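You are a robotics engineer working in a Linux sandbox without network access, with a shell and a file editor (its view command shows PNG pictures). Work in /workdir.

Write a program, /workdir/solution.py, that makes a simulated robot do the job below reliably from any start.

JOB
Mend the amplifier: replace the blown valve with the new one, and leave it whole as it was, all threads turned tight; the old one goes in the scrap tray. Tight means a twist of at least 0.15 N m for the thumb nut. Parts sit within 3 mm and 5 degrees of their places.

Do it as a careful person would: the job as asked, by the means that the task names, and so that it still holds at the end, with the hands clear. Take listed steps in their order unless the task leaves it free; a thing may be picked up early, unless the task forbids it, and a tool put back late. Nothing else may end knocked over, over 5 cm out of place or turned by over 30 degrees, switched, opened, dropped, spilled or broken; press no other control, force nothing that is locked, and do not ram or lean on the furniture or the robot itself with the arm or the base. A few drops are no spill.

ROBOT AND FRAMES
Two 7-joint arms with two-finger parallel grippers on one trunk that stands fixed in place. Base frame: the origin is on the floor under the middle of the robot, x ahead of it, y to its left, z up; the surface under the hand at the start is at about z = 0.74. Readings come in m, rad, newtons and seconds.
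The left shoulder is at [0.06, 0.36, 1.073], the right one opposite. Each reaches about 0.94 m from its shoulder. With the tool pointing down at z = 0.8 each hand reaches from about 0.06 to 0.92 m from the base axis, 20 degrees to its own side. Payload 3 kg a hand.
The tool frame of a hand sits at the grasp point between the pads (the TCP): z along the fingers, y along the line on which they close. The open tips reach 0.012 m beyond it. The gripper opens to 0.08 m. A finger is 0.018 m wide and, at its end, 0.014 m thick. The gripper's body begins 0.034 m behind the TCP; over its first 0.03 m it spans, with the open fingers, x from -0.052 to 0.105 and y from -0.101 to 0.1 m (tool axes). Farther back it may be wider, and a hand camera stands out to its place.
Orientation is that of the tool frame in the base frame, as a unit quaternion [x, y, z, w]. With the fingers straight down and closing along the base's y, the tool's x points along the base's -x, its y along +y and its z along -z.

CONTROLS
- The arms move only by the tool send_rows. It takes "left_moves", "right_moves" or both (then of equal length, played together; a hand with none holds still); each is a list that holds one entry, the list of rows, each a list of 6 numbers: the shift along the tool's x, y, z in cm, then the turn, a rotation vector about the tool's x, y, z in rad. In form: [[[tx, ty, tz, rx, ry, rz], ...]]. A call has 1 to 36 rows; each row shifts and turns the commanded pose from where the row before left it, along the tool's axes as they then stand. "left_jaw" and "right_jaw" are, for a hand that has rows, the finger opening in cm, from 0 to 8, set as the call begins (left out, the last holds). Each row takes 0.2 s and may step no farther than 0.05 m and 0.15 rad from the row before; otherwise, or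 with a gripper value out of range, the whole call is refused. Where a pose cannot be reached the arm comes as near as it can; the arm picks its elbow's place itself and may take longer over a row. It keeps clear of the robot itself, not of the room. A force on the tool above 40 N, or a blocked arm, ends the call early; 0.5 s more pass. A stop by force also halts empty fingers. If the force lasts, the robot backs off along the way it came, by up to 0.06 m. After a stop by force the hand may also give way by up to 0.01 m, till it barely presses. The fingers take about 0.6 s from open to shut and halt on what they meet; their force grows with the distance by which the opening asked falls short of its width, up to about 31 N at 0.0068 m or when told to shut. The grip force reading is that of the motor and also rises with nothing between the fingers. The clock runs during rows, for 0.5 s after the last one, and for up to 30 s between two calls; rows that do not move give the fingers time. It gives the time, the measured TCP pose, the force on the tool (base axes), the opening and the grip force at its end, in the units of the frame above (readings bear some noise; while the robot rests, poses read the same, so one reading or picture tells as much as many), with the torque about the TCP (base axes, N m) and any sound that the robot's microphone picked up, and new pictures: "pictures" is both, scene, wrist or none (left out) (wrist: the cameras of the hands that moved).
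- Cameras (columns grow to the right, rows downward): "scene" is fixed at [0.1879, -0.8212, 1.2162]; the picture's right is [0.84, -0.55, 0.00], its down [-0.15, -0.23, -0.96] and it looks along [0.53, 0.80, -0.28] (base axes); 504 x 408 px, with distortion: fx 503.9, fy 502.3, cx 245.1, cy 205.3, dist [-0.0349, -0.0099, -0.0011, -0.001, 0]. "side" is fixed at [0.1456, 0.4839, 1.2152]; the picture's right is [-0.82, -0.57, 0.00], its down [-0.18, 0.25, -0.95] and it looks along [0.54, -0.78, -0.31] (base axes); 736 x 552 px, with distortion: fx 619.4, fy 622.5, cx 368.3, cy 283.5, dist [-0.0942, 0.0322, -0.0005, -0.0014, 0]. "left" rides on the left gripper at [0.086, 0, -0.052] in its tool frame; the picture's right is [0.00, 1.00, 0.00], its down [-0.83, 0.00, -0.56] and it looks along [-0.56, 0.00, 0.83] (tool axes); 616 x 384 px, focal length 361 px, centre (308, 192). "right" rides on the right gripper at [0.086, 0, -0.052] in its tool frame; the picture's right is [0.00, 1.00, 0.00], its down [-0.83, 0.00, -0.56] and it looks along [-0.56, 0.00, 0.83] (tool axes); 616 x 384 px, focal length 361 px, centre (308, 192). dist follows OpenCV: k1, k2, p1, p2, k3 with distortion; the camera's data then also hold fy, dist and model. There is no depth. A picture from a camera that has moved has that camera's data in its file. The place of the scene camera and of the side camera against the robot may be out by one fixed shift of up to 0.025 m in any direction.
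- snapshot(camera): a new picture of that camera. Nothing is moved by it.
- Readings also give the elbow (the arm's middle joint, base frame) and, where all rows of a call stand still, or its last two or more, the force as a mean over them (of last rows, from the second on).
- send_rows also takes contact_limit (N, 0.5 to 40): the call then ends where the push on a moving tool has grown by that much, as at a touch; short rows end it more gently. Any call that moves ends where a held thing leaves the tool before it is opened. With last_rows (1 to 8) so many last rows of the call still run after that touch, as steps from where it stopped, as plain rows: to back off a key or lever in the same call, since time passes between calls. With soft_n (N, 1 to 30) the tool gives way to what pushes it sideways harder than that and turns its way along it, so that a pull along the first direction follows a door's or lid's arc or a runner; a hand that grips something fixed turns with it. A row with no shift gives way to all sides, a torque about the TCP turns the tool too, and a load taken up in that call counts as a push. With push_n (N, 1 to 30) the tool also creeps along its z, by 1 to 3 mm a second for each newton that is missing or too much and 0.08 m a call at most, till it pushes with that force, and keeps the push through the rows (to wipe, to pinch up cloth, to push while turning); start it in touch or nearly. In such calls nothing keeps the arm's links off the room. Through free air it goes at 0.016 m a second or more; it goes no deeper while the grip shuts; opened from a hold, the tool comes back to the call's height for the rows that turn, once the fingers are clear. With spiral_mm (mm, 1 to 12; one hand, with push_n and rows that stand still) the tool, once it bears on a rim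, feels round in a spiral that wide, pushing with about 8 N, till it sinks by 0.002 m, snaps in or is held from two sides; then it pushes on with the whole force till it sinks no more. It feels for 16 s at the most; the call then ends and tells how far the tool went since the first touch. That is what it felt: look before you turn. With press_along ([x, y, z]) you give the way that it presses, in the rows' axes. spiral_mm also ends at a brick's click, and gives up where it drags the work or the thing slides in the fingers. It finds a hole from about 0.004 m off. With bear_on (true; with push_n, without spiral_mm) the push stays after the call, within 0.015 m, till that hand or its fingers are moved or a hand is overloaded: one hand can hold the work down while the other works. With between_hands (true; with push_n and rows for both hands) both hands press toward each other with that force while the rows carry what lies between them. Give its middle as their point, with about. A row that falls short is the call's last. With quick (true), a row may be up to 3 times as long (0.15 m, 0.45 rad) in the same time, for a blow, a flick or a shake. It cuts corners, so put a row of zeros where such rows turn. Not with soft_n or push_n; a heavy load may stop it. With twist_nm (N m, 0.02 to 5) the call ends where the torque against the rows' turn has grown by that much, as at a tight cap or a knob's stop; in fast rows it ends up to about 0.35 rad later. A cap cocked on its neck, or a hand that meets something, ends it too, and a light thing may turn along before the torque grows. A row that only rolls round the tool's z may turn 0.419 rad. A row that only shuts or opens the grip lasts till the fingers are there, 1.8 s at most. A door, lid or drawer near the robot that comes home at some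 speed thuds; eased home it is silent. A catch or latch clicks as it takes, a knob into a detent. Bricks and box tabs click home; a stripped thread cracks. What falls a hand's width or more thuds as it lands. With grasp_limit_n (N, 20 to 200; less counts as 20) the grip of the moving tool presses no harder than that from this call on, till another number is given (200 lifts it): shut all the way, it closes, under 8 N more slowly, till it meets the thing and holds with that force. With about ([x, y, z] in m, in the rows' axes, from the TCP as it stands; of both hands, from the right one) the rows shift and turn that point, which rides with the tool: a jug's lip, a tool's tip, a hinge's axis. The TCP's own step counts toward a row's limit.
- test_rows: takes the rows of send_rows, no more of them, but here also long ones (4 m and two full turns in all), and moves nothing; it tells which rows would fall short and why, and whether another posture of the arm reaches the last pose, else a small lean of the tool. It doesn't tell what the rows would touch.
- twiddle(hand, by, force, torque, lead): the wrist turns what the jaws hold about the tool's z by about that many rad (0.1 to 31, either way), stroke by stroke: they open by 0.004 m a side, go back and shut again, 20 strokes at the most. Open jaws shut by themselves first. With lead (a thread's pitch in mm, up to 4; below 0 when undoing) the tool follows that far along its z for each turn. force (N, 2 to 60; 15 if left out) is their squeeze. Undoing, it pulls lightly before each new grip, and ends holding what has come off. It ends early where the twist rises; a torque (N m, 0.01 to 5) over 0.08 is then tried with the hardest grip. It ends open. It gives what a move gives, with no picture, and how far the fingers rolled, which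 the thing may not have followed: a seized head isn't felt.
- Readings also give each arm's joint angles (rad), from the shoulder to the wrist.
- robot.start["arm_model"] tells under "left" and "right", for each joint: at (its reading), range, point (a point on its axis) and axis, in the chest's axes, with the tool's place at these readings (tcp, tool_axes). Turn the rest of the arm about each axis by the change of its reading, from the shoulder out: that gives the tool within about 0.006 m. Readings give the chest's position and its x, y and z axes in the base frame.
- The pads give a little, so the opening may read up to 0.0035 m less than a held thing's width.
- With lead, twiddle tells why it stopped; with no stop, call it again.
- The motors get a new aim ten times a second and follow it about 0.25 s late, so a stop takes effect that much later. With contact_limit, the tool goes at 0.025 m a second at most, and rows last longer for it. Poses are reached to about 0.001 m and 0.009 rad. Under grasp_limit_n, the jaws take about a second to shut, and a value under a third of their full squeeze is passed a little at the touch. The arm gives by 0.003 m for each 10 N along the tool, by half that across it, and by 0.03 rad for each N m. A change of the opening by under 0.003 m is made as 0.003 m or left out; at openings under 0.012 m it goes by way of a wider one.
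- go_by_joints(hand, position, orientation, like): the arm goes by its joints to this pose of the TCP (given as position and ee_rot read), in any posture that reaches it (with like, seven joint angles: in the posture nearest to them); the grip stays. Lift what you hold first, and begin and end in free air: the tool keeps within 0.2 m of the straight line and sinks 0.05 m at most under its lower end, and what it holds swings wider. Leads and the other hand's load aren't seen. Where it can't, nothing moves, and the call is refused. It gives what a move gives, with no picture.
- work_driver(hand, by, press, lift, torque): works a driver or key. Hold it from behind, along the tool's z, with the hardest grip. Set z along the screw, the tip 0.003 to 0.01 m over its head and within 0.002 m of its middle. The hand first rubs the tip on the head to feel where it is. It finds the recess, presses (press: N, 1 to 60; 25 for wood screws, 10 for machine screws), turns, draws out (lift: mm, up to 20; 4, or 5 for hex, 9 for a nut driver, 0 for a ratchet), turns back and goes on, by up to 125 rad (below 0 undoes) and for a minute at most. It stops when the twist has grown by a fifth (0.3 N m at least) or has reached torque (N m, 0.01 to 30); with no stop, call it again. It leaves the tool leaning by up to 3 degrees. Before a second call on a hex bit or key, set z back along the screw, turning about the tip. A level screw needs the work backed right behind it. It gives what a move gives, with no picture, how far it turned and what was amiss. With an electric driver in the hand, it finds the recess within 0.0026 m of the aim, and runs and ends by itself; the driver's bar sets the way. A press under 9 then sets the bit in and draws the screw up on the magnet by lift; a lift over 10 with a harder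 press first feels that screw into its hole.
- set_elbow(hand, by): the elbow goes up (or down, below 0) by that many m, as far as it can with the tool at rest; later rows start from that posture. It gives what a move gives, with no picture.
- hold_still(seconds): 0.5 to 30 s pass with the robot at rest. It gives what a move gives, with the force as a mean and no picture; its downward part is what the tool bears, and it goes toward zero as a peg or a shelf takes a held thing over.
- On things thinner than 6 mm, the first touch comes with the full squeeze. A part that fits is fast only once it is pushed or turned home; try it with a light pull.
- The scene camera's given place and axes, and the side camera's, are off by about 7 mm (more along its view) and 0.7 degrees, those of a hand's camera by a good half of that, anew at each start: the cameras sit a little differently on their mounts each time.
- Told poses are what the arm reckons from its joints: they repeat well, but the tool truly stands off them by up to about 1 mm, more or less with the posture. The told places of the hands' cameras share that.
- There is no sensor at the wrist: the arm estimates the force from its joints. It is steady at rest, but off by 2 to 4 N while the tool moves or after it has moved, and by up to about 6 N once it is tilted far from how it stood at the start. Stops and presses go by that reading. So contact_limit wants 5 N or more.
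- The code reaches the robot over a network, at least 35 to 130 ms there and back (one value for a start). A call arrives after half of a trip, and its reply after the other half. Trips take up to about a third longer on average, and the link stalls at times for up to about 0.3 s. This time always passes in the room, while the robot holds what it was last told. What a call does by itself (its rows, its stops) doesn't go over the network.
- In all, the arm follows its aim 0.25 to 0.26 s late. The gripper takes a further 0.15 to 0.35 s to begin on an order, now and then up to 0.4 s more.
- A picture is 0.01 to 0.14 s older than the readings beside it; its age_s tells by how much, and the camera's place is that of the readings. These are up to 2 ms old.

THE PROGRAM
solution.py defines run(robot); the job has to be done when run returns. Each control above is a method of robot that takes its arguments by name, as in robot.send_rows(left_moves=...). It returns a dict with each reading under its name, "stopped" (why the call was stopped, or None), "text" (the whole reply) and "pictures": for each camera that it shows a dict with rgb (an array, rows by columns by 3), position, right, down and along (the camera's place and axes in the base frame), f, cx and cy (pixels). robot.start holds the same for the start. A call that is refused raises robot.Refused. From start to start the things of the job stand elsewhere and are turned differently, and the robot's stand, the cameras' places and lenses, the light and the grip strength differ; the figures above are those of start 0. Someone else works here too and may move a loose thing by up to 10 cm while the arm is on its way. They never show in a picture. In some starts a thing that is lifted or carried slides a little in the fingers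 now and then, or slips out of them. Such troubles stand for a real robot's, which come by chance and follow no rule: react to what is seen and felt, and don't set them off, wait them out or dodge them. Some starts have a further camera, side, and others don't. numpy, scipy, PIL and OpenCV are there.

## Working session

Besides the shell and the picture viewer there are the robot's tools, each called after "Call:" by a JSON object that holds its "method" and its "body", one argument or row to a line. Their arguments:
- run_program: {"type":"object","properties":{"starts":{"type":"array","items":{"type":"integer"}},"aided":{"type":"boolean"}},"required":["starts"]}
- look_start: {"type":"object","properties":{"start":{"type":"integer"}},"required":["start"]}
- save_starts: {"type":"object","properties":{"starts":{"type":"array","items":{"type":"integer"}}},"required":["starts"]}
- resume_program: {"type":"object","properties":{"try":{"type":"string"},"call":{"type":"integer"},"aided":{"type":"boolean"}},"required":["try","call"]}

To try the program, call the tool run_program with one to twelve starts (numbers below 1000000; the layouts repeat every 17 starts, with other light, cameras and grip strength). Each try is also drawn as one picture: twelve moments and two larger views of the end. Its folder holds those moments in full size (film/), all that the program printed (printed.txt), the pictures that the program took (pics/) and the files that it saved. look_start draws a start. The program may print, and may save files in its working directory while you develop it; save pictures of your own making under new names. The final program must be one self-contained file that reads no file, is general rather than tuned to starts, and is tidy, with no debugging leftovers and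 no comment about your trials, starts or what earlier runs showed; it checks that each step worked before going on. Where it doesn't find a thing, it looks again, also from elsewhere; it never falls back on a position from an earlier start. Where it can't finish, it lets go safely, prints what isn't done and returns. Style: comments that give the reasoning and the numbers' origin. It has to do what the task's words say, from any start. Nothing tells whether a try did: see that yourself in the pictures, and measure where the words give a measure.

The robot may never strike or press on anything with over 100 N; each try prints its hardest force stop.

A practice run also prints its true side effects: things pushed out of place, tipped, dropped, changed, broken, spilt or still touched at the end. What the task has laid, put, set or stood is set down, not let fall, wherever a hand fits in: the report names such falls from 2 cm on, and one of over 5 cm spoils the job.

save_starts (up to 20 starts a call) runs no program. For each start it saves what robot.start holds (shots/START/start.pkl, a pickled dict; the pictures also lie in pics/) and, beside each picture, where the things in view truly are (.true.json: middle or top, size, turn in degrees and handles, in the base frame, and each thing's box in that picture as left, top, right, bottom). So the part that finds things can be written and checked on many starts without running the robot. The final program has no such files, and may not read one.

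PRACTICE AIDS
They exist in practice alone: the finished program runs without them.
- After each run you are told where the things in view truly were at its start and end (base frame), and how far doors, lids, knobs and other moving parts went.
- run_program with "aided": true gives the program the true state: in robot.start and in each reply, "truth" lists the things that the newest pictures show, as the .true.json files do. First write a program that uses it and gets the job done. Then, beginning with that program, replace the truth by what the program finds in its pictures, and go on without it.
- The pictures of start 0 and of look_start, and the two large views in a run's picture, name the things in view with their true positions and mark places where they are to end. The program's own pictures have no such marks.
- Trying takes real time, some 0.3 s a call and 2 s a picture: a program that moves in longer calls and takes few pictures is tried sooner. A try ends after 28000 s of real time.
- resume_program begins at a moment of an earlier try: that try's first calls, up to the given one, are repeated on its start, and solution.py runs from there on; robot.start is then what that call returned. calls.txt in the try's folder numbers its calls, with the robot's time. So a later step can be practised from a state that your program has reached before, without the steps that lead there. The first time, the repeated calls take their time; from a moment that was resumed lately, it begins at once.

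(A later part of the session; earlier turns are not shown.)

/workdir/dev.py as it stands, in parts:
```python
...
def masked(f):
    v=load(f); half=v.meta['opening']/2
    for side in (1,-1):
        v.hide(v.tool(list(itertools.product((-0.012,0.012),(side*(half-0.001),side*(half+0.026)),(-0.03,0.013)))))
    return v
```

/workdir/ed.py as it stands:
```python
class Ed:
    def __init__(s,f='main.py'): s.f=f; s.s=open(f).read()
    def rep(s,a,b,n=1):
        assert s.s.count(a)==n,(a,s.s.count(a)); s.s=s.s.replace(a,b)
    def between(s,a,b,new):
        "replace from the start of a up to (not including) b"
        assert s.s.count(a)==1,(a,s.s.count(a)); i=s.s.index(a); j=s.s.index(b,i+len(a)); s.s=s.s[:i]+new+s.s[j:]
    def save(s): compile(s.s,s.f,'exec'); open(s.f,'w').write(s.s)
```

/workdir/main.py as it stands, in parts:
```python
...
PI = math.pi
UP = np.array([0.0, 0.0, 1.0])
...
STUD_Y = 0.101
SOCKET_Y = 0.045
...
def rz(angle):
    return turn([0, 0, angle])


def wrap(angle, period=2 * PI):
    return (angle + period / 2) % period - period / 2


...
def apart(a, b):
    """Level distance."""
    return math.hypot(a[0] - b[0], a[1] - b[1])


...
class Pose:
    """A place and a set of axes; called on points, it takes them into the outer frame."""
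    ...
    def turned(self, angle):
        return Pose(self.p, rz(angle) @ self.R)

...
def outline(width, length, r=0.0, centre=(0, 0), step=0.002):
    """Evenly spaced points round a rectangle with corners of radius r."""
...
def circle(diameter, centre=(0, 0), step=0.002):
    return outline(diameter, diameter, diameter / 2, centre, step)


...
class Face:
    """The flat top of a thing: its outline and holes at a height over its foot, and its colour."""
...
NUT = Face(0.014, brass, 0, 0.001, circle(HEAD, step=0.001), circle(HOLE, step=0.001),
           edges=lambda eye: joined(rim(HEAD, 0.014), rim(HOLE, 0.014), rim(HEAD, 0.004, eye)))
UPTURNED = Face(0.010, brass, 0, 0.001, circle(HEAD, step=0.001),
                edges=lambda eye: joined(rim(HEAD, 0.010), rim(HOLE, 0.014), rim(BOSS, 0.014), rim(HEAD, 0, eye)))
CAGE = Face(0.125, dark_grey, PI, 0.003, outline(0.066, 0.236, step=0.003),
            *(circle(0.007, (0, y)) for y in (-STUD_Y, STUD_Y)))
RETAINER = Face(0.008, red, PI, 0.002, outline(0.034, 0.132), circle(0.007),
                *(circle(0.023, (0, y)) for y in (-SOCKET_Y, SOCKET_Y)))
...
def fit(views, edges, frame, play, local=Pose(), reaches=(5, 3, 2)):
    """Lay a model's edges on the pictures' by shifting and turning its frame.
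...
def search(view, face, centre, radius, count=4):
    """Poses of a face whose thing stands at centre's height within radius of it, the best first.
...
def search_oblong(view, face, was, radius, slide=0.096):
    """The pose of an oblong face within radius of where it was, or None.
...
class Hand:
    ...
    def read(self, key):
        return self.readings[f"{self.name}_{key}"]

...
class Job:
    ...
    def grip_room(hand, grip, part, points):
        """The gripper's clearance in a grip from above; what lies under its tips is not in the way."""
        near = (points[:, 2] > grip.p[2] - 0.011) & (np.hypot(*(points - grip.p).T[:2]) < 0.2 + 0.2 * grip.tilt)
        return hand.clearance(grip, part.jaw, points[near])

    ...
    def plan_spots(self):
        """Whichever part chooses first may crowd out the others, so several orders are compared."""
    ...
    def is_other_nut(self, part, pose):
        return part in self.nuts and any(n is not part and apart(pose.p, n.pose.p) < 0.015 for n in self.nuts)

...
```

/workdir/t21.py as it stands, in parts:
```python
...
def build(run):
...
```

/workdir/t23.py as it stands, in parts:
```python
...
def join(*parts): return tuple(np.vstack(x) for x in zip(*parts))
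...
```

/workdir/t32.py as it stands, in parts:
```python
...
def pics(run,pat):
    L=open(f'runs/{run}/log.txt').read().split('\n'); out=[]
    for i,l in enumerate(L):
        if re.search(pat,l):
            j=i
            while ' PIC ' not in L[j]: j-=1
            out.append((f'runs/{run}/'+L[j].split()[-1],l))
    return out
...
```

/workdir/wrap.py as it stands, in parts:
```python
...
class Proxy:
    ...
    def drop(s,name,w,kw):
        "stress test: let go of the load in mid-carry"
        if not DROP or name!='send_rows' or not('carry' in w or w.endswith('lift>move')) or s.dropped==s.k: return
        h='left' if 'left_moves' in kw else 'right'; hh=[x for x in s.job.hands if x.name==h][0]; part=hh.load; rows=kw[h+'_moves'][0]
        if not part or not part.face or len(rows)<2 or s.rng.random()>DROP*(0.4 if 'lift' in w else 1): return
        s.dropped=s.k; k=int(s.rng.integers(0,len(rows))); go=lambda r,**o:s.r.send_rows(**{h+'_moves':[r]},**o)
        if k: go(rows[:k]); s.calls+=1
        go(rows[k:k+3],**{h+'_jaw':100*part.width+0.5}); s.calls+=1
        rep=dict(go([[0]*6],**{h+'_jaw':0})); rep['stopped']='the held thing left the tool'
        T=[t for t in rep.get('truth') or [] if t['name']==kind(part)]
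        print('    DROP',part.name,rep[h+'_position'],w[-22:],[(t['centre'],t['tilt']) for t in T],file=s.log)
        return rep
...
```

```bash
cd /workdir; cat dev.py; cat t32.py; for s in 2 9 11; do echo == $s; grep -n -E "DROP|FALLEN|SIGHT|TROUBLE|STEP|PIC" runs/031_start$s/log.txt | awk '/DROP cage/{f=1} f' | cut -c1-200 | head -34; done
```

```text
import pickle,glob,cv2,numpy as np
from main import *
import main
def load(f,mount=None):
    p=pickle.load(open(f,'rb'))
    if 'png' in p: p['rgb']=cv2.imdecode(p['png'],1)
    v=View(p,p.get('mount',np.zeros(6)) if mount is None else mount); v.truth=p.get('truth') or []; v.name=f; v.meta=p
    v.tool=Pose(p['tcp'],np.array(p['R'])) if 'R' in p and 'tcp' in p else None
    return v
def tr(v,name): return [t for t in v.truth if t['name']==name]
def crop(v,pose,edges,size=240,pad=12,text='',gamma=0.7):
    P,T=edges(pose.inv()(v.camera.p)); m=v.project(pose(P)); uv,n,w,seen=nearest_edges(v,pose(P),T@pose.R.T,2); e=((m-uv)*n).sum(1)
    ok=(m[:,0]>0)&(m[:,0]<616)&(m[:,1]>0)&(m[:,1]<384)
    if not ok.any(): return np.zeros((size,size,3),np.uint8)
    c=(m[ok].min(0)+m[ok].max(0))/2; r=(m[ok].max(0)-m[ok].min(0)).max()/2+pad; k=size/2/r
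    M=np.array([[k,0,size/2-k*c[0]],[0,k,size/2-k*c[1]]])
    im=cv2.warpAffine((255*(v.rgb/255)**gamma).astype(np.uint8)[:,:,::-1],M,(size,size),flags=cv2.INTER_CUBIC).copy()
    for q,ww,ee in zip(m,w,e):
        cv2.circle(im,tuple(np.round(np.clip(M@[*q,1],-1e4,1e4)).astype(int)),1,(0,255,0) if ww>0.3 and abs(ee)<1.2 else (0,0,255),-1)
    cv2.putText(im,text,(2,12),0,0.42,(255,255,0),1)
    return im
def grid(ims,cols,out='v/o.png'):
    ims=list(ims)
    while len(ims)%cols: ims.append(np.zeros_like(ims[0]))
    cv2.imwrite(out,np.vstack([np.hstack(ims[i:i+cols]) for i in range(0,len(ims),cols)]))
np.set_printoptions(precision=2,suppress=True,linewidth=200)
def masked(f):
    v=load(f); half=v.meta['opening']/2
    for side in (1,-1):
        v.hide(v.tool(list(itertools.product((-0.012,0.012),(side*(half-0.001),side*(half+0.026)),(-0.03,0.013)))))
    return v
from dev import *
import re,sys,time
def pics(run,pat):
    L=open(f'runs/{run}/log.txt').read().split('\n'); out=[]
    for i,l in enumerate(L):
        if re.search(pat,l):
            j=i
            while ' PIC ' not in L[j]: j-=1
            out.append((f'runs/{run}/'+L[j].split()[-1],l))
    return out
if __name__=='__main__':
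  for name,face,tn,hz in (('retainer',RETAINER,'valve retainer',.004),('cage',CAGE,'valve cage',.0745)):
    for s in range(100,112):
        for f,l in pics(f'030_start{s}',f'SIGHT {name} (at|none)'):
            v=masked(f); T=tr(v,tn)
            if not T: print('no truth',f); continue
            t=T[0]; true=Pose(np.array(t['centre'])-hz*UP,rz(math.radians(t['yaw']+90)))
            sup=[];off=[]
            for d in (-.06,-.04,-.03,-.02,-.01,-.005,0,.005,.01,.02,.03,.04,.06):
                p=fit([v],face.edges,true@Pose((0,d,0)),(0.002,0.002,0,0,0,0.02),reaches=(8,5,3,2)); sup.append(p.support); off.append(true.inv()(p.p)[1]*1e3)
            S=search(v,face,true.p,0.012+face.radius)
            print(name[:3],s,f.split('_')[-1][:12].ljust(12),' '.join(f'{x*100:3.0f}' for x in sup),'|',' '.join(f'{x:3.0f}' for x in off[4:9]),'|',[(round(apart(p.p,true.p)*1e3),round(float(p.score),2),round(float(p.support),2)) for p in S])
== 2
429:    DROP cage [0.706, 0.098, 1.1003] down>carry>travel>move [([0.706, 0.055, 0.962], 0)]
432:    TROUBLE the cage slipped out of the fingers
437:#400 t=608 PIC p055_left_views-watch.pkl
440:#403 t=612 PIC p056_left_views-watch.pkl
443:#406 t=616 PIC p057_left_views-watch.pkl
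444:    FALLEN cage at [0.6886, 0.0556, 0.9026] yaw 14.8 tilt 0.0 ERR [-17.4, 0.6, -59.4] yaw -0.2 truetilt 0
447:#409 t=649 PIC p058_left_views-watch.pkl
448:    SIGHT cage none; truth [([0.706, 0.055, 0.962], 0)]
451:#412 t=652 PIC p059_left_views-watch.pkl
452:    SIGHT cage none; truth [([0.706, 0.055, 0.962], 0)]
455:#415 t=656 PIC p060_left_views-watch.pkl
456:    SIGHT cage at [0.6881, 0.0495, 0.9026] yaw 14.9 tilt 0.0 ERR [-17.9, -5.5, -59.4] yaw -0.1 truetilt 0
460:#419 t=662 PIC p061_left_take-fetch.pkl
461:    SIGHT cage none; truth [([0.694, 0.047, 0.872], 17)]
464:#422 t=668 PIC p062_left_views-watch.pkl
465:    SIGHT cage at [0.68, 0.0673, 0.9026] yaw 1.5 tilt 0.0 ERR [-14.0, 20.3, 30.6] yaw 0.5 truetilt 17
468:#425 t=671 PIC p063_left_take-fetch.pkl
469:    SIGHT cage none; truth [([0.694, 0.047, 0.872], 17)]
472:#428 t=676 PIC p064_left_views-watch.pkl
473:    SIGHT cage at [0.6838, 0.0757, 0.9026] yaw 1.6 tilt 0.0 ERR [-10.2, 28.7, 30.6] yaw 0.6 truetilt 17
476:#431 t=680 PIC p065_left_take-fetch.pkl
477:    SIGHT cage none; truth [([0.694, 0.047, 0.872], 17)]
478:    TROUBLE could not pick up the cage
484:#437 t=690 PIC p066_left_views-watch.pkl
489:#442 t=694 PIC p067_left_views-watch.pkl
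494:#446 t=699 PIC p068_left_views-watch.pkl
497:#449 t=702 PIC p069_left_views-watch.pkl
500:#452 t=706 PIC p070_left_views-watch.pkl
501:    FALLEN cage at [0.6745, 0.0857, 0.8799] yaw 1.4 tilt 0.0 ERR [-19.5, 38.7, 7.9] yaw 0.4 truetilt 17
504:#455 t=729 PIC p071_left_views-watch.pkl
505:    SIGHT cage at [0.6776, 0.0538, 0.8799] yaw 1.7 tilt 0.0 ERR [-16.4, 6.8, 7.9] yaw 0.7 truetilt 17
508:#458 t=733 PIC p072_left_take-fetch.pkl
509:    SIGHT cage at [0.6785, 0.0429, 0.8799] yaw 1.5 tilt 0.0 ERR [-15.5, -4.1, 7.9] yaw 0.5 truetilt 17
516:#465 t=741 PIC p073_left_lift-note_hold.pkl
== 9
272:    DROP cage [0.603, 0.057, 1.0996] down>carry>travel>move [([0.628, 0.097, 0.773], 90)]
275:    TROUBLE the cage slipped out of the fingers
280:#246 t=376 PIC p027_right_views-watch.pkl
283:#249 t=379 PIC p028_right_views-watch.pkl
286:#252 t=383 PIC p029_right_views-watch.pkl
287:    FALLEN cage at [0.6479, 0.0291, 0.8423] yaw -90.1 tilt 0.0 ERR [19.9, -67.9, 69.3] yaw -0.1 truetilt 90
290:#255 t=416 PIC p030_right_views-watch.pkl
291:    SIGHT cage none; truth [([0.628, 0.097, 0.773], 90)]
294:#258 t=418 PIC p031_right_views-watch.pkl
295:    SIGHT cage at [0.5304, 0.0716, 0.8423] yaw -89.7 tilt 0.0 ERR [-97.6, -25.4, 69.3] yaw 0.3 truetilt 90
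300:#263 t=424 PIC p032_right_take-fetch.pkl
301:    SIGHT cage none; truth [([0.628, 0.097, 0.773], 90)]
305:#267 t=428 PIC p033_right_views-watch.pkl
306:    SIGHT cage at [0.5332, 0.0727, 0.8423] yaw -89.0 tilt 0.0 ERR [-94.8, -24.3, 69.3] yaw 1.0 truetilt 90
311:#272 t=433 PIC p034_right_take-fetch.pkl
312:    SIGHT cage none; truth [([0.628, 0.097, 0.773], 90)]
316:#276 t=438 PIC p035_right_views-watch.pkl
317:    SIGHT cage at [0.5332, 0.0725, 0.8423] yaw -88.8 tilt 0.0 ERR [-94.8, -24.5, 69.3] yaw 1.2 truetilt 90
322:#281 t=443 PIC p036_right_take-fetch.pkl
323:    SIGHT cage none; truth [([0.628, 0.097, 0.773], 90)]
324:    TROUBLE could not pick up the cage
331:#288 t=451 PIC p037_right_views-watch.pkl
336:#293 t=456 PIC p038_right_views-watch.pkl
341:#297 t=461 PIC p039_right_views-watch.pkl
344:#300 t=464 PIC p040_right_views-watch.pkl
347:#303 t=468 PIC p041_right_views-watch.pkl
348:    FALLEN cage at [0.5751, 0.0372, 0.8185] yaw -90.2 tilt 0.0 ERR [-52.9, -59.8, 45.5] yaw -0.2 truetilt 90
351:#306 t=479 PIC p042_right_views-watch.pkl
352:    SIGHT cage none; truth [([0.628, 0.097, 0.773], 90)]
355:#309 t=482 PIC p043_right_views-watch.pkl
356:    SIGHT cage at [0.5702, 0.0962, 0.8185] yaw -89.8 tilt 0.0 ERR [-57.8, -0.8, 45.5] yaw 0.2 truetilt 90
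361:#314 t=489 PIC p044_right_take-fetch.pkl
362:    SIGHT cage none; truth [([0.628, 0.097, 0.773], 90)]
366:#319 t=493 PIC p045_right_views-watch.pkl
== 11
489:    DROP cage [0.3695, 0.2299, 1.0991] down>carry>travel>move [([0.293, 0.297, 0.773], 90)]
492:    TROUBLE the cage slipped out of the fingers
499:#464 t=661 PIC p055_left_views-watch.pkl
502:#467 t=665 PIC p056_left_views-watch.pkl
505:#470 t=669 PIC p057_left_views-watch.pkl
508:#473 t=702 PIC p058_left_views-watch.pkl
511:#476 t=705 PIC p059_left_views-watch.pkl
514:#479 t=710 PIC p060_left_views-watch.pkl
515:    FALLEN cage at [0.3777, 0.0601, 0.8359] yaw 0.3 tilt 0.0 ERR [84.7, -236.9, 62.9] yaw -16.7 truetilt 90
518:#482 t=743 PIC p061_left_views-watch.pkl
519:    SIGHT cage none; truth [([0.293, 0.297, 0.773], 90)]
522:#485 t=745 PIC p062_left_views-watch.pkl
523:    SIGHT cage at [0.383, -0.0087, 0.8359] yaw -0.2 tilt 0.0 ERR [90.0, -305.7, 62.9] yaw -17.2 truetilt 90
528:#490 t=752 PIC p063_left_take-fetch.pkl
529:    SIGHT cage none; truth [([0.293, 0.297, 0.773], 90)]
533:#495 t=756 PIC p064_left_views-watch.pkl
534:    SIGHT cage at [0.3912, -0.0343, 0.8359] yaw -0.0 tilt 0.0 ERR [98.2, -331.3, 62.9] yaw -17.0 truetilt 90
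539:#500 t=762 PIC p065_left_take-fetch.pkl
540:    SIGHT cage none; truth [([0.293, 0.297, 0.773], 90)]
544:#505 t=766 PIC p066_left_views-watch.pkl
545:    SIGHT cage at [0.3969, -0.0428, 0.8359] yaw 0.5 tilt 0.0 ERR [103.9, -339.8, 62.9] yaw -16.5 truetilt 90
550:#510 t=772 PIC p067_left_take-fetch.pkl
551:    SIGHT cage none; truth [([0.293, 0.297, 0.773], 90)]
552:    TROUBLE could not pick up the cage
559:#517 t=782 PIC p068_left_views-watch.pkl
564:#522 t=786 PIC p069_left_views-watch.pkl
569:#526 t=791 PIC p070_left_views-watch.pkl
572:#529 t=794 PIC p071_left_views-watch.pkl
575:#532 t=798 PIC p072_left_views-watch.pkl
578:#535 t=808 PIC p073_left_views-watch.pkl
581:#538 t=810 PIC p074_left_views-watch.pkl
584:#541 t=815 PIC p075_left_views-watch.pkl
585:    TROUBLE the cage fell and is not to be found
591:#547 t=836 PIC p076_left_views-watch.pkl
```

```bash
cd /workdir; for d in $(ls -d runs/0[0-3]*_start* | sort -V); do [ -f $d/log.txt ] || continue; case $d in runs/031*) continue;; esac; grep -H -E "TROUBLE the .* slipped" $d/log.txt; done | sed 's/runs\///; s/log.txt: *TROUBLE//' ; echo; grep -h "SLID cage" runs/030*/log.txt runs/026*/log.txt | cut -c1-200
```

```text
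015_start10/ the right cage nut slipped out of the fingers
016_start0/ the right cage nut slipped out of the fingers
016_start10/ the retainer slipped out of the fingers
019_start2/ the retainer's nut slipped out of the fingers
019_start10/ the right cage nut slipped out of the fingers
020_start0/ the right cage nut slipped out of the fingers
021_start1/ the cage slipped out of the fingers
022_start1/ the retainer slipped out of the fingers
022_start1/ the right cage nut slipped out of the fingers
022_start4/ the retainer slipped out of the fingers
026_start1/ the cage slipped out of the fingers
026_start9/ the cage slipped out of the fingers
026_start9/ the retainer's nut slipped out of the fingers
026_start10/ the right cage nut slipped out of the fingers
026_start13/ the retainer's nut slipped out of the fingers
030_start101/ the retainer's nut slipped out of the fingers
030_start102/ the retainer slipped out of the fingers
030_start107/ the cage slipped out of the fingers
030_start108/ the left cage nut slipped out of the fingers
030_start111/ the left cage nut slipped out of the fingers
030_start111/ the retainer's nut slipped out of the fingers
030_start111/ the retainer slipped out of the fingers

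    SLID cage #297 t>put_aside>take>take_off_seat>lift>move z=0.993 d=[-0.2, 0.0, 62.9] tilt -0->-0 o=0.0
    SLID cage #300 t>put_aside>take>take_off_seat>lift>move z=0.985 d=[0.3, 0.1, 55.7] tilt -0->-0 o=0.0
    SLID cage #238 attempt>put_aside>set_down>move z=0.914 d=[-1.6, -1.3, -0.8] tilt -0->-0 o=0.0136
    SLID cage #239 pt>put_aside>set_down>carry>travel>lower z=1.063 d=[15.9, -8.8, 182.3] tilt -0->1 o=0.0
```

```bash
cd /workdir; cat > t35.py <<'E'
from dev import *
import re,sys
# support of triangulated finds
def groups(run):
    L=open(f'runs/{run}/log.txt').read().split('\n'); out=[]
    for i,l in enumerate(L):
        m=re.search(r'FALLEN (.*) at \[(.*?)\] yaw (\S+).*?(ERR.*)?$',l)
        if m:
            fs=[]; j=i-1
            while len(fs)<3:
                if ' PIC ' in L[j]: fs.append(f'runs/{run}/'+L[j].split()[-1])
                j-=1
            out.append((m[1],np.array(eval('['+m[2]+']')),float(m[3]),m[4],fs))
    return out
for run in sorted(glob.glob('runs/03[01]_start*')):
    run=run[5:]
    for name,p,yaw,err,fs in groups(run):
        face,h={'cage':(CAGE,.0745),'retainer':(RETAINER,.004)}.get(name,(NUT,.007))
        if 'valve' in name: print(run,name,err); continue
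        vs=[masked(f) for f in fs]
        sup=[fit(vs,f.edges,Pose(p-h*UP,rz(math.radians(yaw))),(0.005,0.005,0.005,0.05,0.05,0.05),reaches=(8,5,3,2)) for f in ((NUT,UPTURNED) if face is NUT else (face,))]
        print(run,name,[round(float(s.support),2) for s in sup],round(math.degrees(sup[0].tilt),1),err)
E
python3 t35.py
```

```text
030_start101 retainer's nut [0.9, 0.53] 1.8 ERR [-0.4, -0.2, -0.1] yaw -105.2 truetilt 0
030_start102 retainer [0.9] 0.3 ERR [-0.6, 0.3, 0.0] yaw -0.1 truetilt 0
030_start107 cage [0.82] 0.5 ERR [0.6, -0.2, 0.5] yaw 0.4 truetilt 0
030_start108 left cage nut [0.81, 0.82] 1.8 ERR [-0.4, -1.1, -3.6] yaw 104.0 truetilt 180
030_start111 left cage nut [0.87, 0.52] 2.6 ERR [-0.6, 0.1, 0.0] yaw 103.6 truetilt 0
030_start111 retainer's nut [0.85, 0.44] 2.5 ERR [-0.3, -0.0, 0.0] yaw 74.5 truetilt 0
030_start111 retainer [0.85] 9.8 ERR [0.1, -0.0, 0.0] yaw 0.1 truetilt 0
031_start0 right cage nut [0.61, 0.43] 3.7 ERR [-1.4, 0.6, 0.0] yaw -9.7 truetilt 0
031_start1 left cage nut [0.91, 0.5] 1.5 ERR [0.3, 0.3, 0.2] yaw 54.3 truetilt 0
031_start1 retainer's nut [0.89, 0.56] 1.8 ERR [0.3, -0.0, -0.3] yaw 99.0 truetilt 0
031_start1 retainer [0.92] 0.7 ERR [0.6, -0.2, 0.0] yaw 0.2 truetilt 0
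031_start1 retainer [0.84] 11.3 ERR [1.2, -0.7, 0.0] yaw 0.5 truetilt 0
031_start1 retainer [0.85] 1.9 ERR [1.0, -0.4, 0.0] yaw 0.5 truetilt 0
031_start1 retainer [0.84] 10.7 ERR [0.8, -0.4, 0.0] yaw 0.3 truetilt 0
031_start1 retainer [0.85] 2.6 ERR [1.0, -0.5, 0.0] yaw 0.5 truetilt 0
031_start1 retainer [0.91] 0.5 ERR [1.1, -0.5, 0.0] yaw 0.1 truetilt 0
031_start10 right cage nut [0.91, 0.43] 2.1 ERR [1.1, 0.7, 0.2] yaw 61.2 truetilt 0
031_start10 left cage nut [0.78, 0.51] 3.7 ERR [-0.4, 1.0, 0.0] yaw 86.4 truetilt 0
031_start10 cage [0.9] 2.4 ERR [1.2, -4.0, 0.5] yaw 0.1 truetilt 0
031_start10 retainer's nut [0.79, 0.41] 2.3 ERR [-0.1, 0.9, 0.0] yaw 97.2 truetilt 0
031_start10 retainer [0.95] 0.8 ERR [0.4, -0.0, 0.0] yaw -0.1 truetilt 0
031_start10 retainer's nut [0.79, 0.81] 2.3 ERR [-0.4, -0.1, 0.0] yaw -170.0 truetilt 180
031_start10 retainer's nut [0.88, 0.89] 2.5 ERR [3.2, -0.1, -9.0] yaw -169.0 truetilt 180
031_start11 right cage nut [0.92, 0.63] 2.9 ERR [-1.6, 1.1, 0.0] yaw 94.6 truetilt 0
031_start11 left cage nut [0.91, 0.44] 2.9 ERR [-1.0, 1.2, 0.0] yaw 94.2 truetilt 0
031_start11 cage [0.65] 2.0 ERR [84.7, -236.9, 62.9] yaw -16.7 truetilt 90
031_start11 cage [0.3] 11.6 ERR [20.9, -464.9, 69.1] yaw -16.6 truetilt 90
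031_start11 cage [0.52] 1.1 ERR [67.4, -687.6, 49.2] yaw -16.7 truetilt 90
031_start2 right cage nut [0.9, 0.57] 1.7 ERR [-0.0, -1.0, 0.0] yaw 97.0 truetilt 0
031_start2 left cage nut [0.82, 0.42] 3.3 ERR [-0.4, 0.0, 0.0] yaw 94.4 truetilt 0
031_start2 cage [0.57] 2.4 ERR [-17.4, 0.6, -59.4] yaw -0.2 truetilt 0
031_start2 cage [0.6] 1.3 ERR [-19.5, 38.7, 7.9] yaw 0.4 truetilt 17
031_start3 right cage nut [0.57, 0.58] 1.3 None
031_start4 right cage nut [0.92, 0.59] 2.3 ERR [0.1, 1.0, 0.0] yaw -0.0 truetilt 0
031_start4 left cage nut [0.82, 0.5] 1.9 ERR [0.6, 0.9, -0.2] yaw 97.0 truetilt 0
031_start4 retainer's nut [0.92, 0.57] 2.1 ERR [0.8, 1.0, -0.3] yaw 76.2 truetilt 0
031_start4 retainer's nut [0.92, 0.57] 1.7 ERR [0.5, 1.1, -0.3] yaw -108.5 truetilt 0
031_start4 right cage nut [0.86, 0.55] 3.0 ERR [0.7, 0.9, 0.0] yaw 99.4 truetilt 0
031_start5 right cage nut [0.78, 0.49] 3.2 ERR [-1.8, -0.8, 0.0] yaw 83.9 truetilt 0
031_start6 right cage nut [0.84, 0.87] 1.6 ERR [0.1, -0.1, 0.0] yaw -31.2 truetilt 180
031_start7 left cage nut [0.9, 0.57] 2.8 ERR [0.1, 0.2, 0.0] yaw 99.4 truetilt 0
031_start7 cage [0.88] 1.0 ERR [2.3, -0.3, 0.5] yaw 0.2 truetilt 0
031_start7 retainer's nut [0.89, 0.51] 2.5 ERR [-0.8, -1.9, -0.1] yaw 96.9 truetilt 0
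031_start7 retainer [0.96] 0.5 ERR [-0.4, -1.4, 0.0] yaw -0.1 truetilt 0
031_start7 retainer [0.96] 1.1 ERR [-0.1, -1.6, 0.0] yaw -0.3 truetilt 1
031_start7 retainer's nut [0.71, 0.54] 3.4 ERR [-0.2, -1.8, 0.0] yaw -161.8 truetilt 0
031_start8 right cage nut [0.93, 0.64] 2.1 ERR [-0.6, -0.2, 0.0] yaw 90.7 truetilt 0
031_start8 retainer's nut [0.84, 0.88] 1.7 None
031_start9 cage [0.61] 0.7 ERR [19.9, -67.9, 69.3] yaw -0.1 truetilt 90
031_start9 cage [0.63] 1.7 ERR [-52.9, -59.8, 45.5] yaw -0.2 truetilt 90
031_start9 cage [0.58] 1.4 ERR [-13.7, -58.9, 45.5] yaw -0.5 truetilt 90
031_start9 cage [0.57] 0.7 ERR [-11.2, -57.8, 41.5] yaw 0.6 truetilt 90
```

```bash
cd /workdir; cat > t36.py <<'E'
from t32 import *
for name,face,hz,runs in (('cage',CAGE,.0745,[f'030_start{s}' for s in range(100,112)]+[f'031_start{s}' for s in (2,7,9,10,11)]),('retainer',RETAINER,.004,[f'030_start{s}' for s in range(100,112)]+[f'031_start{s}' for s in (1,7,10)])):
    for run in runs:
        out=[]
        for f,l in pics(run,f'SIGHT {name} at'):
            m=re.search(r'at \[(.*?)\] yaw (\S+)',l); e=re.search(r'ERR (\[.*?\])',l)
            v=masked(f); p=fit([v],face.edges,Pose(np.array(eval('['+m[1]+']'))-hz*UP,rz(math.radians(float(m[2])))),(0.002,0.002,0,0,0,0.02),reaches=(3,2))
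            out.append(f"{f.split('-')[-1][:2]}{p.support:.2f}"+('!' if not e or np.linalg.norm(eval(e[1]))>5 else ''))
        print(name,run,' '.join(out))
E
python3 t36.py
```

```text
cage 030_start100 se0.70 wa0.98 fe0.98
cage 030_start101 se0.99 wa0.95 fe0.99
cage 030_start102 se0.91 wa0.95 fe0.93
cage 030_start103 se0.99 wa0.98 fe1.00
cage 030_start104 se0.87 wa0.93 fe0.89
cage 030_start105 se0.99 wa0.94 fe1.00
cage 030_start106 se0.94 wa0.96 fe0.95
cage 030_start107 wa0.92 fe0.89 se0.78 wa0.98 fe0.95
cage 030_start108 se0.96 wa0.93 fe0.93
cage 030_start109 se0.61 wa0.96 fe0.85
cage 030_start110 se0.96 wa0.98 fe0.96
cage 030_start111 se1.00 wa0.93 fe1.00
cage 031_start2 wa0.45! wa0.72! wa0.55! wa0.62! fe0.56! wa0.63! fe0.54! wa0.68! fe0.60! wa0.66! fe0.52! wa0.62! fe0.52!
cage 031_start7 wa0.96 fe0.98 se0.93
cage 031_start9 wa0.86! wa0.67! wa0.65! wa0.75! wa0.74! wa0.74! wa0.75! wa0.75! wa0.74! wa0.72! wa0.75! wa0.71!
cage 031_start10 wa0.96 fe0.84 se0.79
cage 031_start11 wa0.57! wa0.64! wa0.66! wa0.44! wa0.46! wa0.47! wa0.60! wa0.52! wa0.60!
retainer 030_start100 se0.96 wa0.98 wa0.53! fe0.49! se0.50! wa0.99 fe0.97
retainer 030_start101 se0.94 wa0.98 fe0.96
retainer 030_start102 se0.97 wa0.99 fe0.94 wa0.98 fe0.98
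retainer 030_start103 se0.99 wa1.00 fe0.96
retainer 030_start104 se0.96 wa0.98 fe0.95
retainer 030_start105 se0.93 wa0.95 fe0.96
retainer 030_start106 se0.97 wa1.00 fe0.96
retainer 030_start107 se0.96 wa0.98 fe0.92
retainer 030_start108 se0.91 wa0.97 fe0.91
retainer 030_start109 se0.89 wa0.97 fe0.91
retainer 030_start110 se0.96 wa0.98 fe0.93
retainer 030_start111 se0.97 wa0.98 fe0.96 wa0.98 fe0.95
retainer 031_start1 wa0.98 fe0.88 se0.96 wa1.00 fe0.95 wa0.99 fe0.94 wa0.99 fe0.98 wa0.99 fe0.99 wa0.98 fe0.92 wa0.98 fe0.96 wa0.99 fe0.95 wa0.99 fe0.95 wa0.99 fe0.97 wa0.99 fe0.97 wa0.99 fe0.97 wa0.99 fe0.95 wa0.98 fe0.96 wa1.00 fe0.96 wa0.99 fe0.98 wa1.00 fe0.98
retainer 031_start7 wa0.99 fe0.80 se0.97 wa0.98 fe0.94 wa1.00 fe0.77
retainer 031_start10 wa0.97 fe0.89 se0.93 wa0.98 fe0.92
```

```bash
cd /workdir; cat > e8.py <<'E'
from ed import Ed
e=Ed()
e.rep('''def search_oblong(view, face, was, radius, slide=0.096):''','''def search_oblong(view, face, was, radius, slide=0.096):''')
e.rep('''    if best.support < 0.4 or apart(best.p, was.p) > radius:''','''    if best.support < face.proof or apart(best.p, was.p) > radius:''')
e.rep('''    def __init__(self, height, colour, period, cell, *loops, edges=None):
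        self.height, self.colour, self.period, self.cell, self.loops = height, colour, period, cell, loops
''','''    def __init__(self, height, colour, period, cell, *loops, edges=None, proof=0.55):
        self.height, self.colour, self.period, self.cell, self.loops = height, colour, period, cell, loops
        self.proof = proof  # the support from which a find is believed
''')
e.rep('''CAGE = Face(0.125, dark_grey, PI, 0.003, outline(0.066, 0.236, step=0.003),
            *(circle(0.007, (0, y)) for y in (-STUD_Y, STUD_Y)))
RETAINER = Face(0.008, red, PI, 0.002, outline(0.034, 0.132), circle(0.007),
                *(circle(0.023, (0, y)) for y in (-SOCKET_Y, SOCKET_Y)))
TRAY = Face(0.035, red, PI, 0.003, outline(0.13, 0.11, 0.012, step=0.003))
''','''# Any two long parallel edges bear out two thirds of the cage's or the retainer's outline.
CAGE = Face(0.125, dark_grey, PI, 0.003, outline(0.066, 0.236, step=0.003),
            *(circle(0.007, (0, y)) for y in (-STUD_Y, STUD_Y)), proof=0.72)
RETAINER = Face(0.008, red, PI, 0.002, outline(0.034, 0.132), circle(0.007),
                *(circle(0.023, (0, y)) for y in (-SOCKET_Y, SOCKET_Y)), proof=0.65)
TRAY = Face(0.035, red, PI, 0.003, outline(0.13, 0.11, 0.012, step=0.003), proof=0.4)  # seen past a load
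''')
e.rep('''        return max((f for f in found if f.support > 0.55 and not self.is_other_nut(part, f)), key=lambda f: f.support, default=None)
''','''        found = [f for f in found if f.support > (part.face or NUT).proof and not self.is_other_nut(part, f)]
        return max(found, key=lambda f: f.support, default=None)
''')
e.save()
E
python3 e8.py; cat > t37.py <<'E'
from t21 import *
import cProfile,pstats
for r in sys.argv[1:]:
    j,_=build(r); t0=time.time(); pr=cProfile.Profile(); pr.enable(); j.plan_spots(); pr.disable(); print(r,time.time()-t0)
    if time.time()-t0>12: pstats.Stats(pr).sort_stats('cumtime').print_stats(14); break
E
python3 t37.py 030_start{100..111} | cut -c1-150
```

```text
030_start100 31.729159593582153
         2535725 function calls (2534453 primitive calls) in 31.729 seconds

   Ordered by: cumulative time
   List reduced from 127 to 14 due to restriction <14>

   ncalls  tottime  percall  cumtime  percall filename:lineno(function)
        1    0.002    0.002   31.729   31.729 /workdir/main.py:962(plan_spots)
       42    0.223    0.005   31.727    0.755 /workdir/main.py:919(free_spot)
    30722    7.094    0.000   30.717    0.001 /workdir/main.py:776(grip_room)
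    30722   10.485    0.000   23.559    0.001 /workdir/main.py:662(clearance)
   184374    9.690    0.000    9.690    0.000 {method 'reduce' of 'numpy.ufunc' objects}
    92928    0.879    0.000    0.890    0.000 /workdir/main.py:84(__call__)
    63005    0.028    0.000    0.533    0.000 /workdir/main.py:57(rz)
    63005    0.505    0.000    0.505    0.000 /workdir/main.py:53(turn)
    30722    0.083    0.000    0.333    0.000 /workdir/main.py:105(turned)
    61444    0.173    0.000    0.223    0.000 /workdir/main.py:90(inv)
    30722    0.065    0.000    0.169    0.000 /workdir/main.py:87(__matmul__)
```

```bash
cd /workdir; grep -h "^cpu" runs/030*/log.txt | tr '\n' ' '; cat > e9.py <<'E'
from ed import Ed
e=Ed()
e.rep('''            free = np.array([self.grip_room(hand, spot @ part.holds[0].turned(a), part, points) > 0.01 for a in part.yaws])
''','''            grips = [spot @ part.holds[0].turned(a) for a in part.yaws[::3 if part in self.nuts else 1]]
            free = np.array([self.grip_room(hand, grip, part, points) > 0.01 for grip in grips])
''')
e.save()
E
python3 e9.py; python3 t21.py 030_start{100..111} 031_start{0..3} | cut -c1-170; cat > solution.py <<'E'
import sys; sys.path.insert(0,'/workdir')
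import wrap
wrap.DROP=0.12
from wrap import run
E
cp main.py main_032.py
```

```text
cpu 46 cpu 30 cpu 70 cpu 33 cpu 33 cpu 30 cpu 33 cpu 61 cpu 38 cpu 31 cpu 39 cpu 58 030_start100  ['left', 'right'] 9.8 [0.31, 0.47, 0.18, 0.37, 0.51] [-0.009, -0.022, 0.019, 0.018, 0.004]
030_start101  ['right'] 6.1 [0.45, 0.49, 0.15, 0.21, 0.16] [-0.02, -0.044, 0.024, 0.032, 0.025]
030_start102  ['right'] 7.6 [0.54, 0.37, 0.53, 0.4, 0.29] [-0.044, -0.026, 0.002, 0.014, 0.003]
030_start103  ['left', 'right'] 10.2 [0.31, 0.37, 0.19, 0.37, 0.5] [-0.009, -0.024, 0.004, 0.018, 0.005]
030_start104  ['left', 'right'] 3.1 [0.3, 0.45, 0.3, 0.38, 0.53] [-0.009, -0.022, 0.007, 0.017, 0.002]
030_start105  ['right'] 7.8 [0.41, 0.58, 0.23, 0.15, 0.23] [-0.02, -0.063, 0.018, 0.026, 0.018]
030_start106  ['right'] 8.0 [0.53, 0.41, 0.21, 0.21, 0.34] [-0.028, -0.023, 0.017, 0.033, 0.012]
030_start107  ['left', 'right'] 5.8 [0.3, 0.41, 0.16, 0.37, 0.22] [-0.009, -0.024, 0.025, 0.018, 0.015]
030_start108  ['left', 'right'] 6.2 [0.47, 0.34, 0.38, 0.18, 0.28] [-0.022, -0.025, 0.016, 0.035, 0.025]
030_start109  ['left', 'right'] 4.1 [0.5, 0.37, 0.17, 0.18, 0.17] [-0.028, -0.047, 0.023, 0.037, 0.024]
030_start110  ['right'] 10.8 [0.52, 0.13, 0.54, 0.2, 0.2] [-0.027, -0.026, 0.001, 0.017, 0.007]
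030_start111  ['right'] 5.6 [0.54, 0.39, 0.15, 0.18, 0.32] [-0.029, -0.022, 0.026, 0.023, 0.009]
031_start0  ['right'] 10.8 [0.54, 0.23, 0.39, 0.37, 0.33] [-0.029, -0.039, 0.013, 0.018, 0.01]
031_start1  ['left', 'right'] 7.1 [0.38, 0.38, 0.39, 0.21, 0.21] [-0.024, -0.017, 0.016, 0.034, 0.012]
031_start2  ['left', 'right'] 1.9 [0.3, 0.43, 0.29, 0.37, 0.5] [-0.009, -0.021, 0.006, 0.018, 0.005]
031_start3  ['right'] 5.4 [0.43, 0.14, 0.28, 0.17, 0.17] [-0.023, -0.003, 0.008, 0.013, -0.028]
```

```bash
cd /workdir; sed -i "s/s.rng.random()>DROP\*(0.4 if 'lift' in w else 1): return/s.rng.random()>DROP*(0.4 if 'lift' in w else 1)*(0.3 if part.name=='cage' else 1): return/" wrap.py; grep -n "rng.random" wrap.py | cut -c1-200; sed -i 's/DROP=0.12/DROP=0.15/' solution.py
```

```text
19:        if not part or not part.face or len(rows)<2 or s.rng.random()>DROP*(0.4 if 'lift' in w else 1)*(0.3 if part.name=='cage' else 1): return
```

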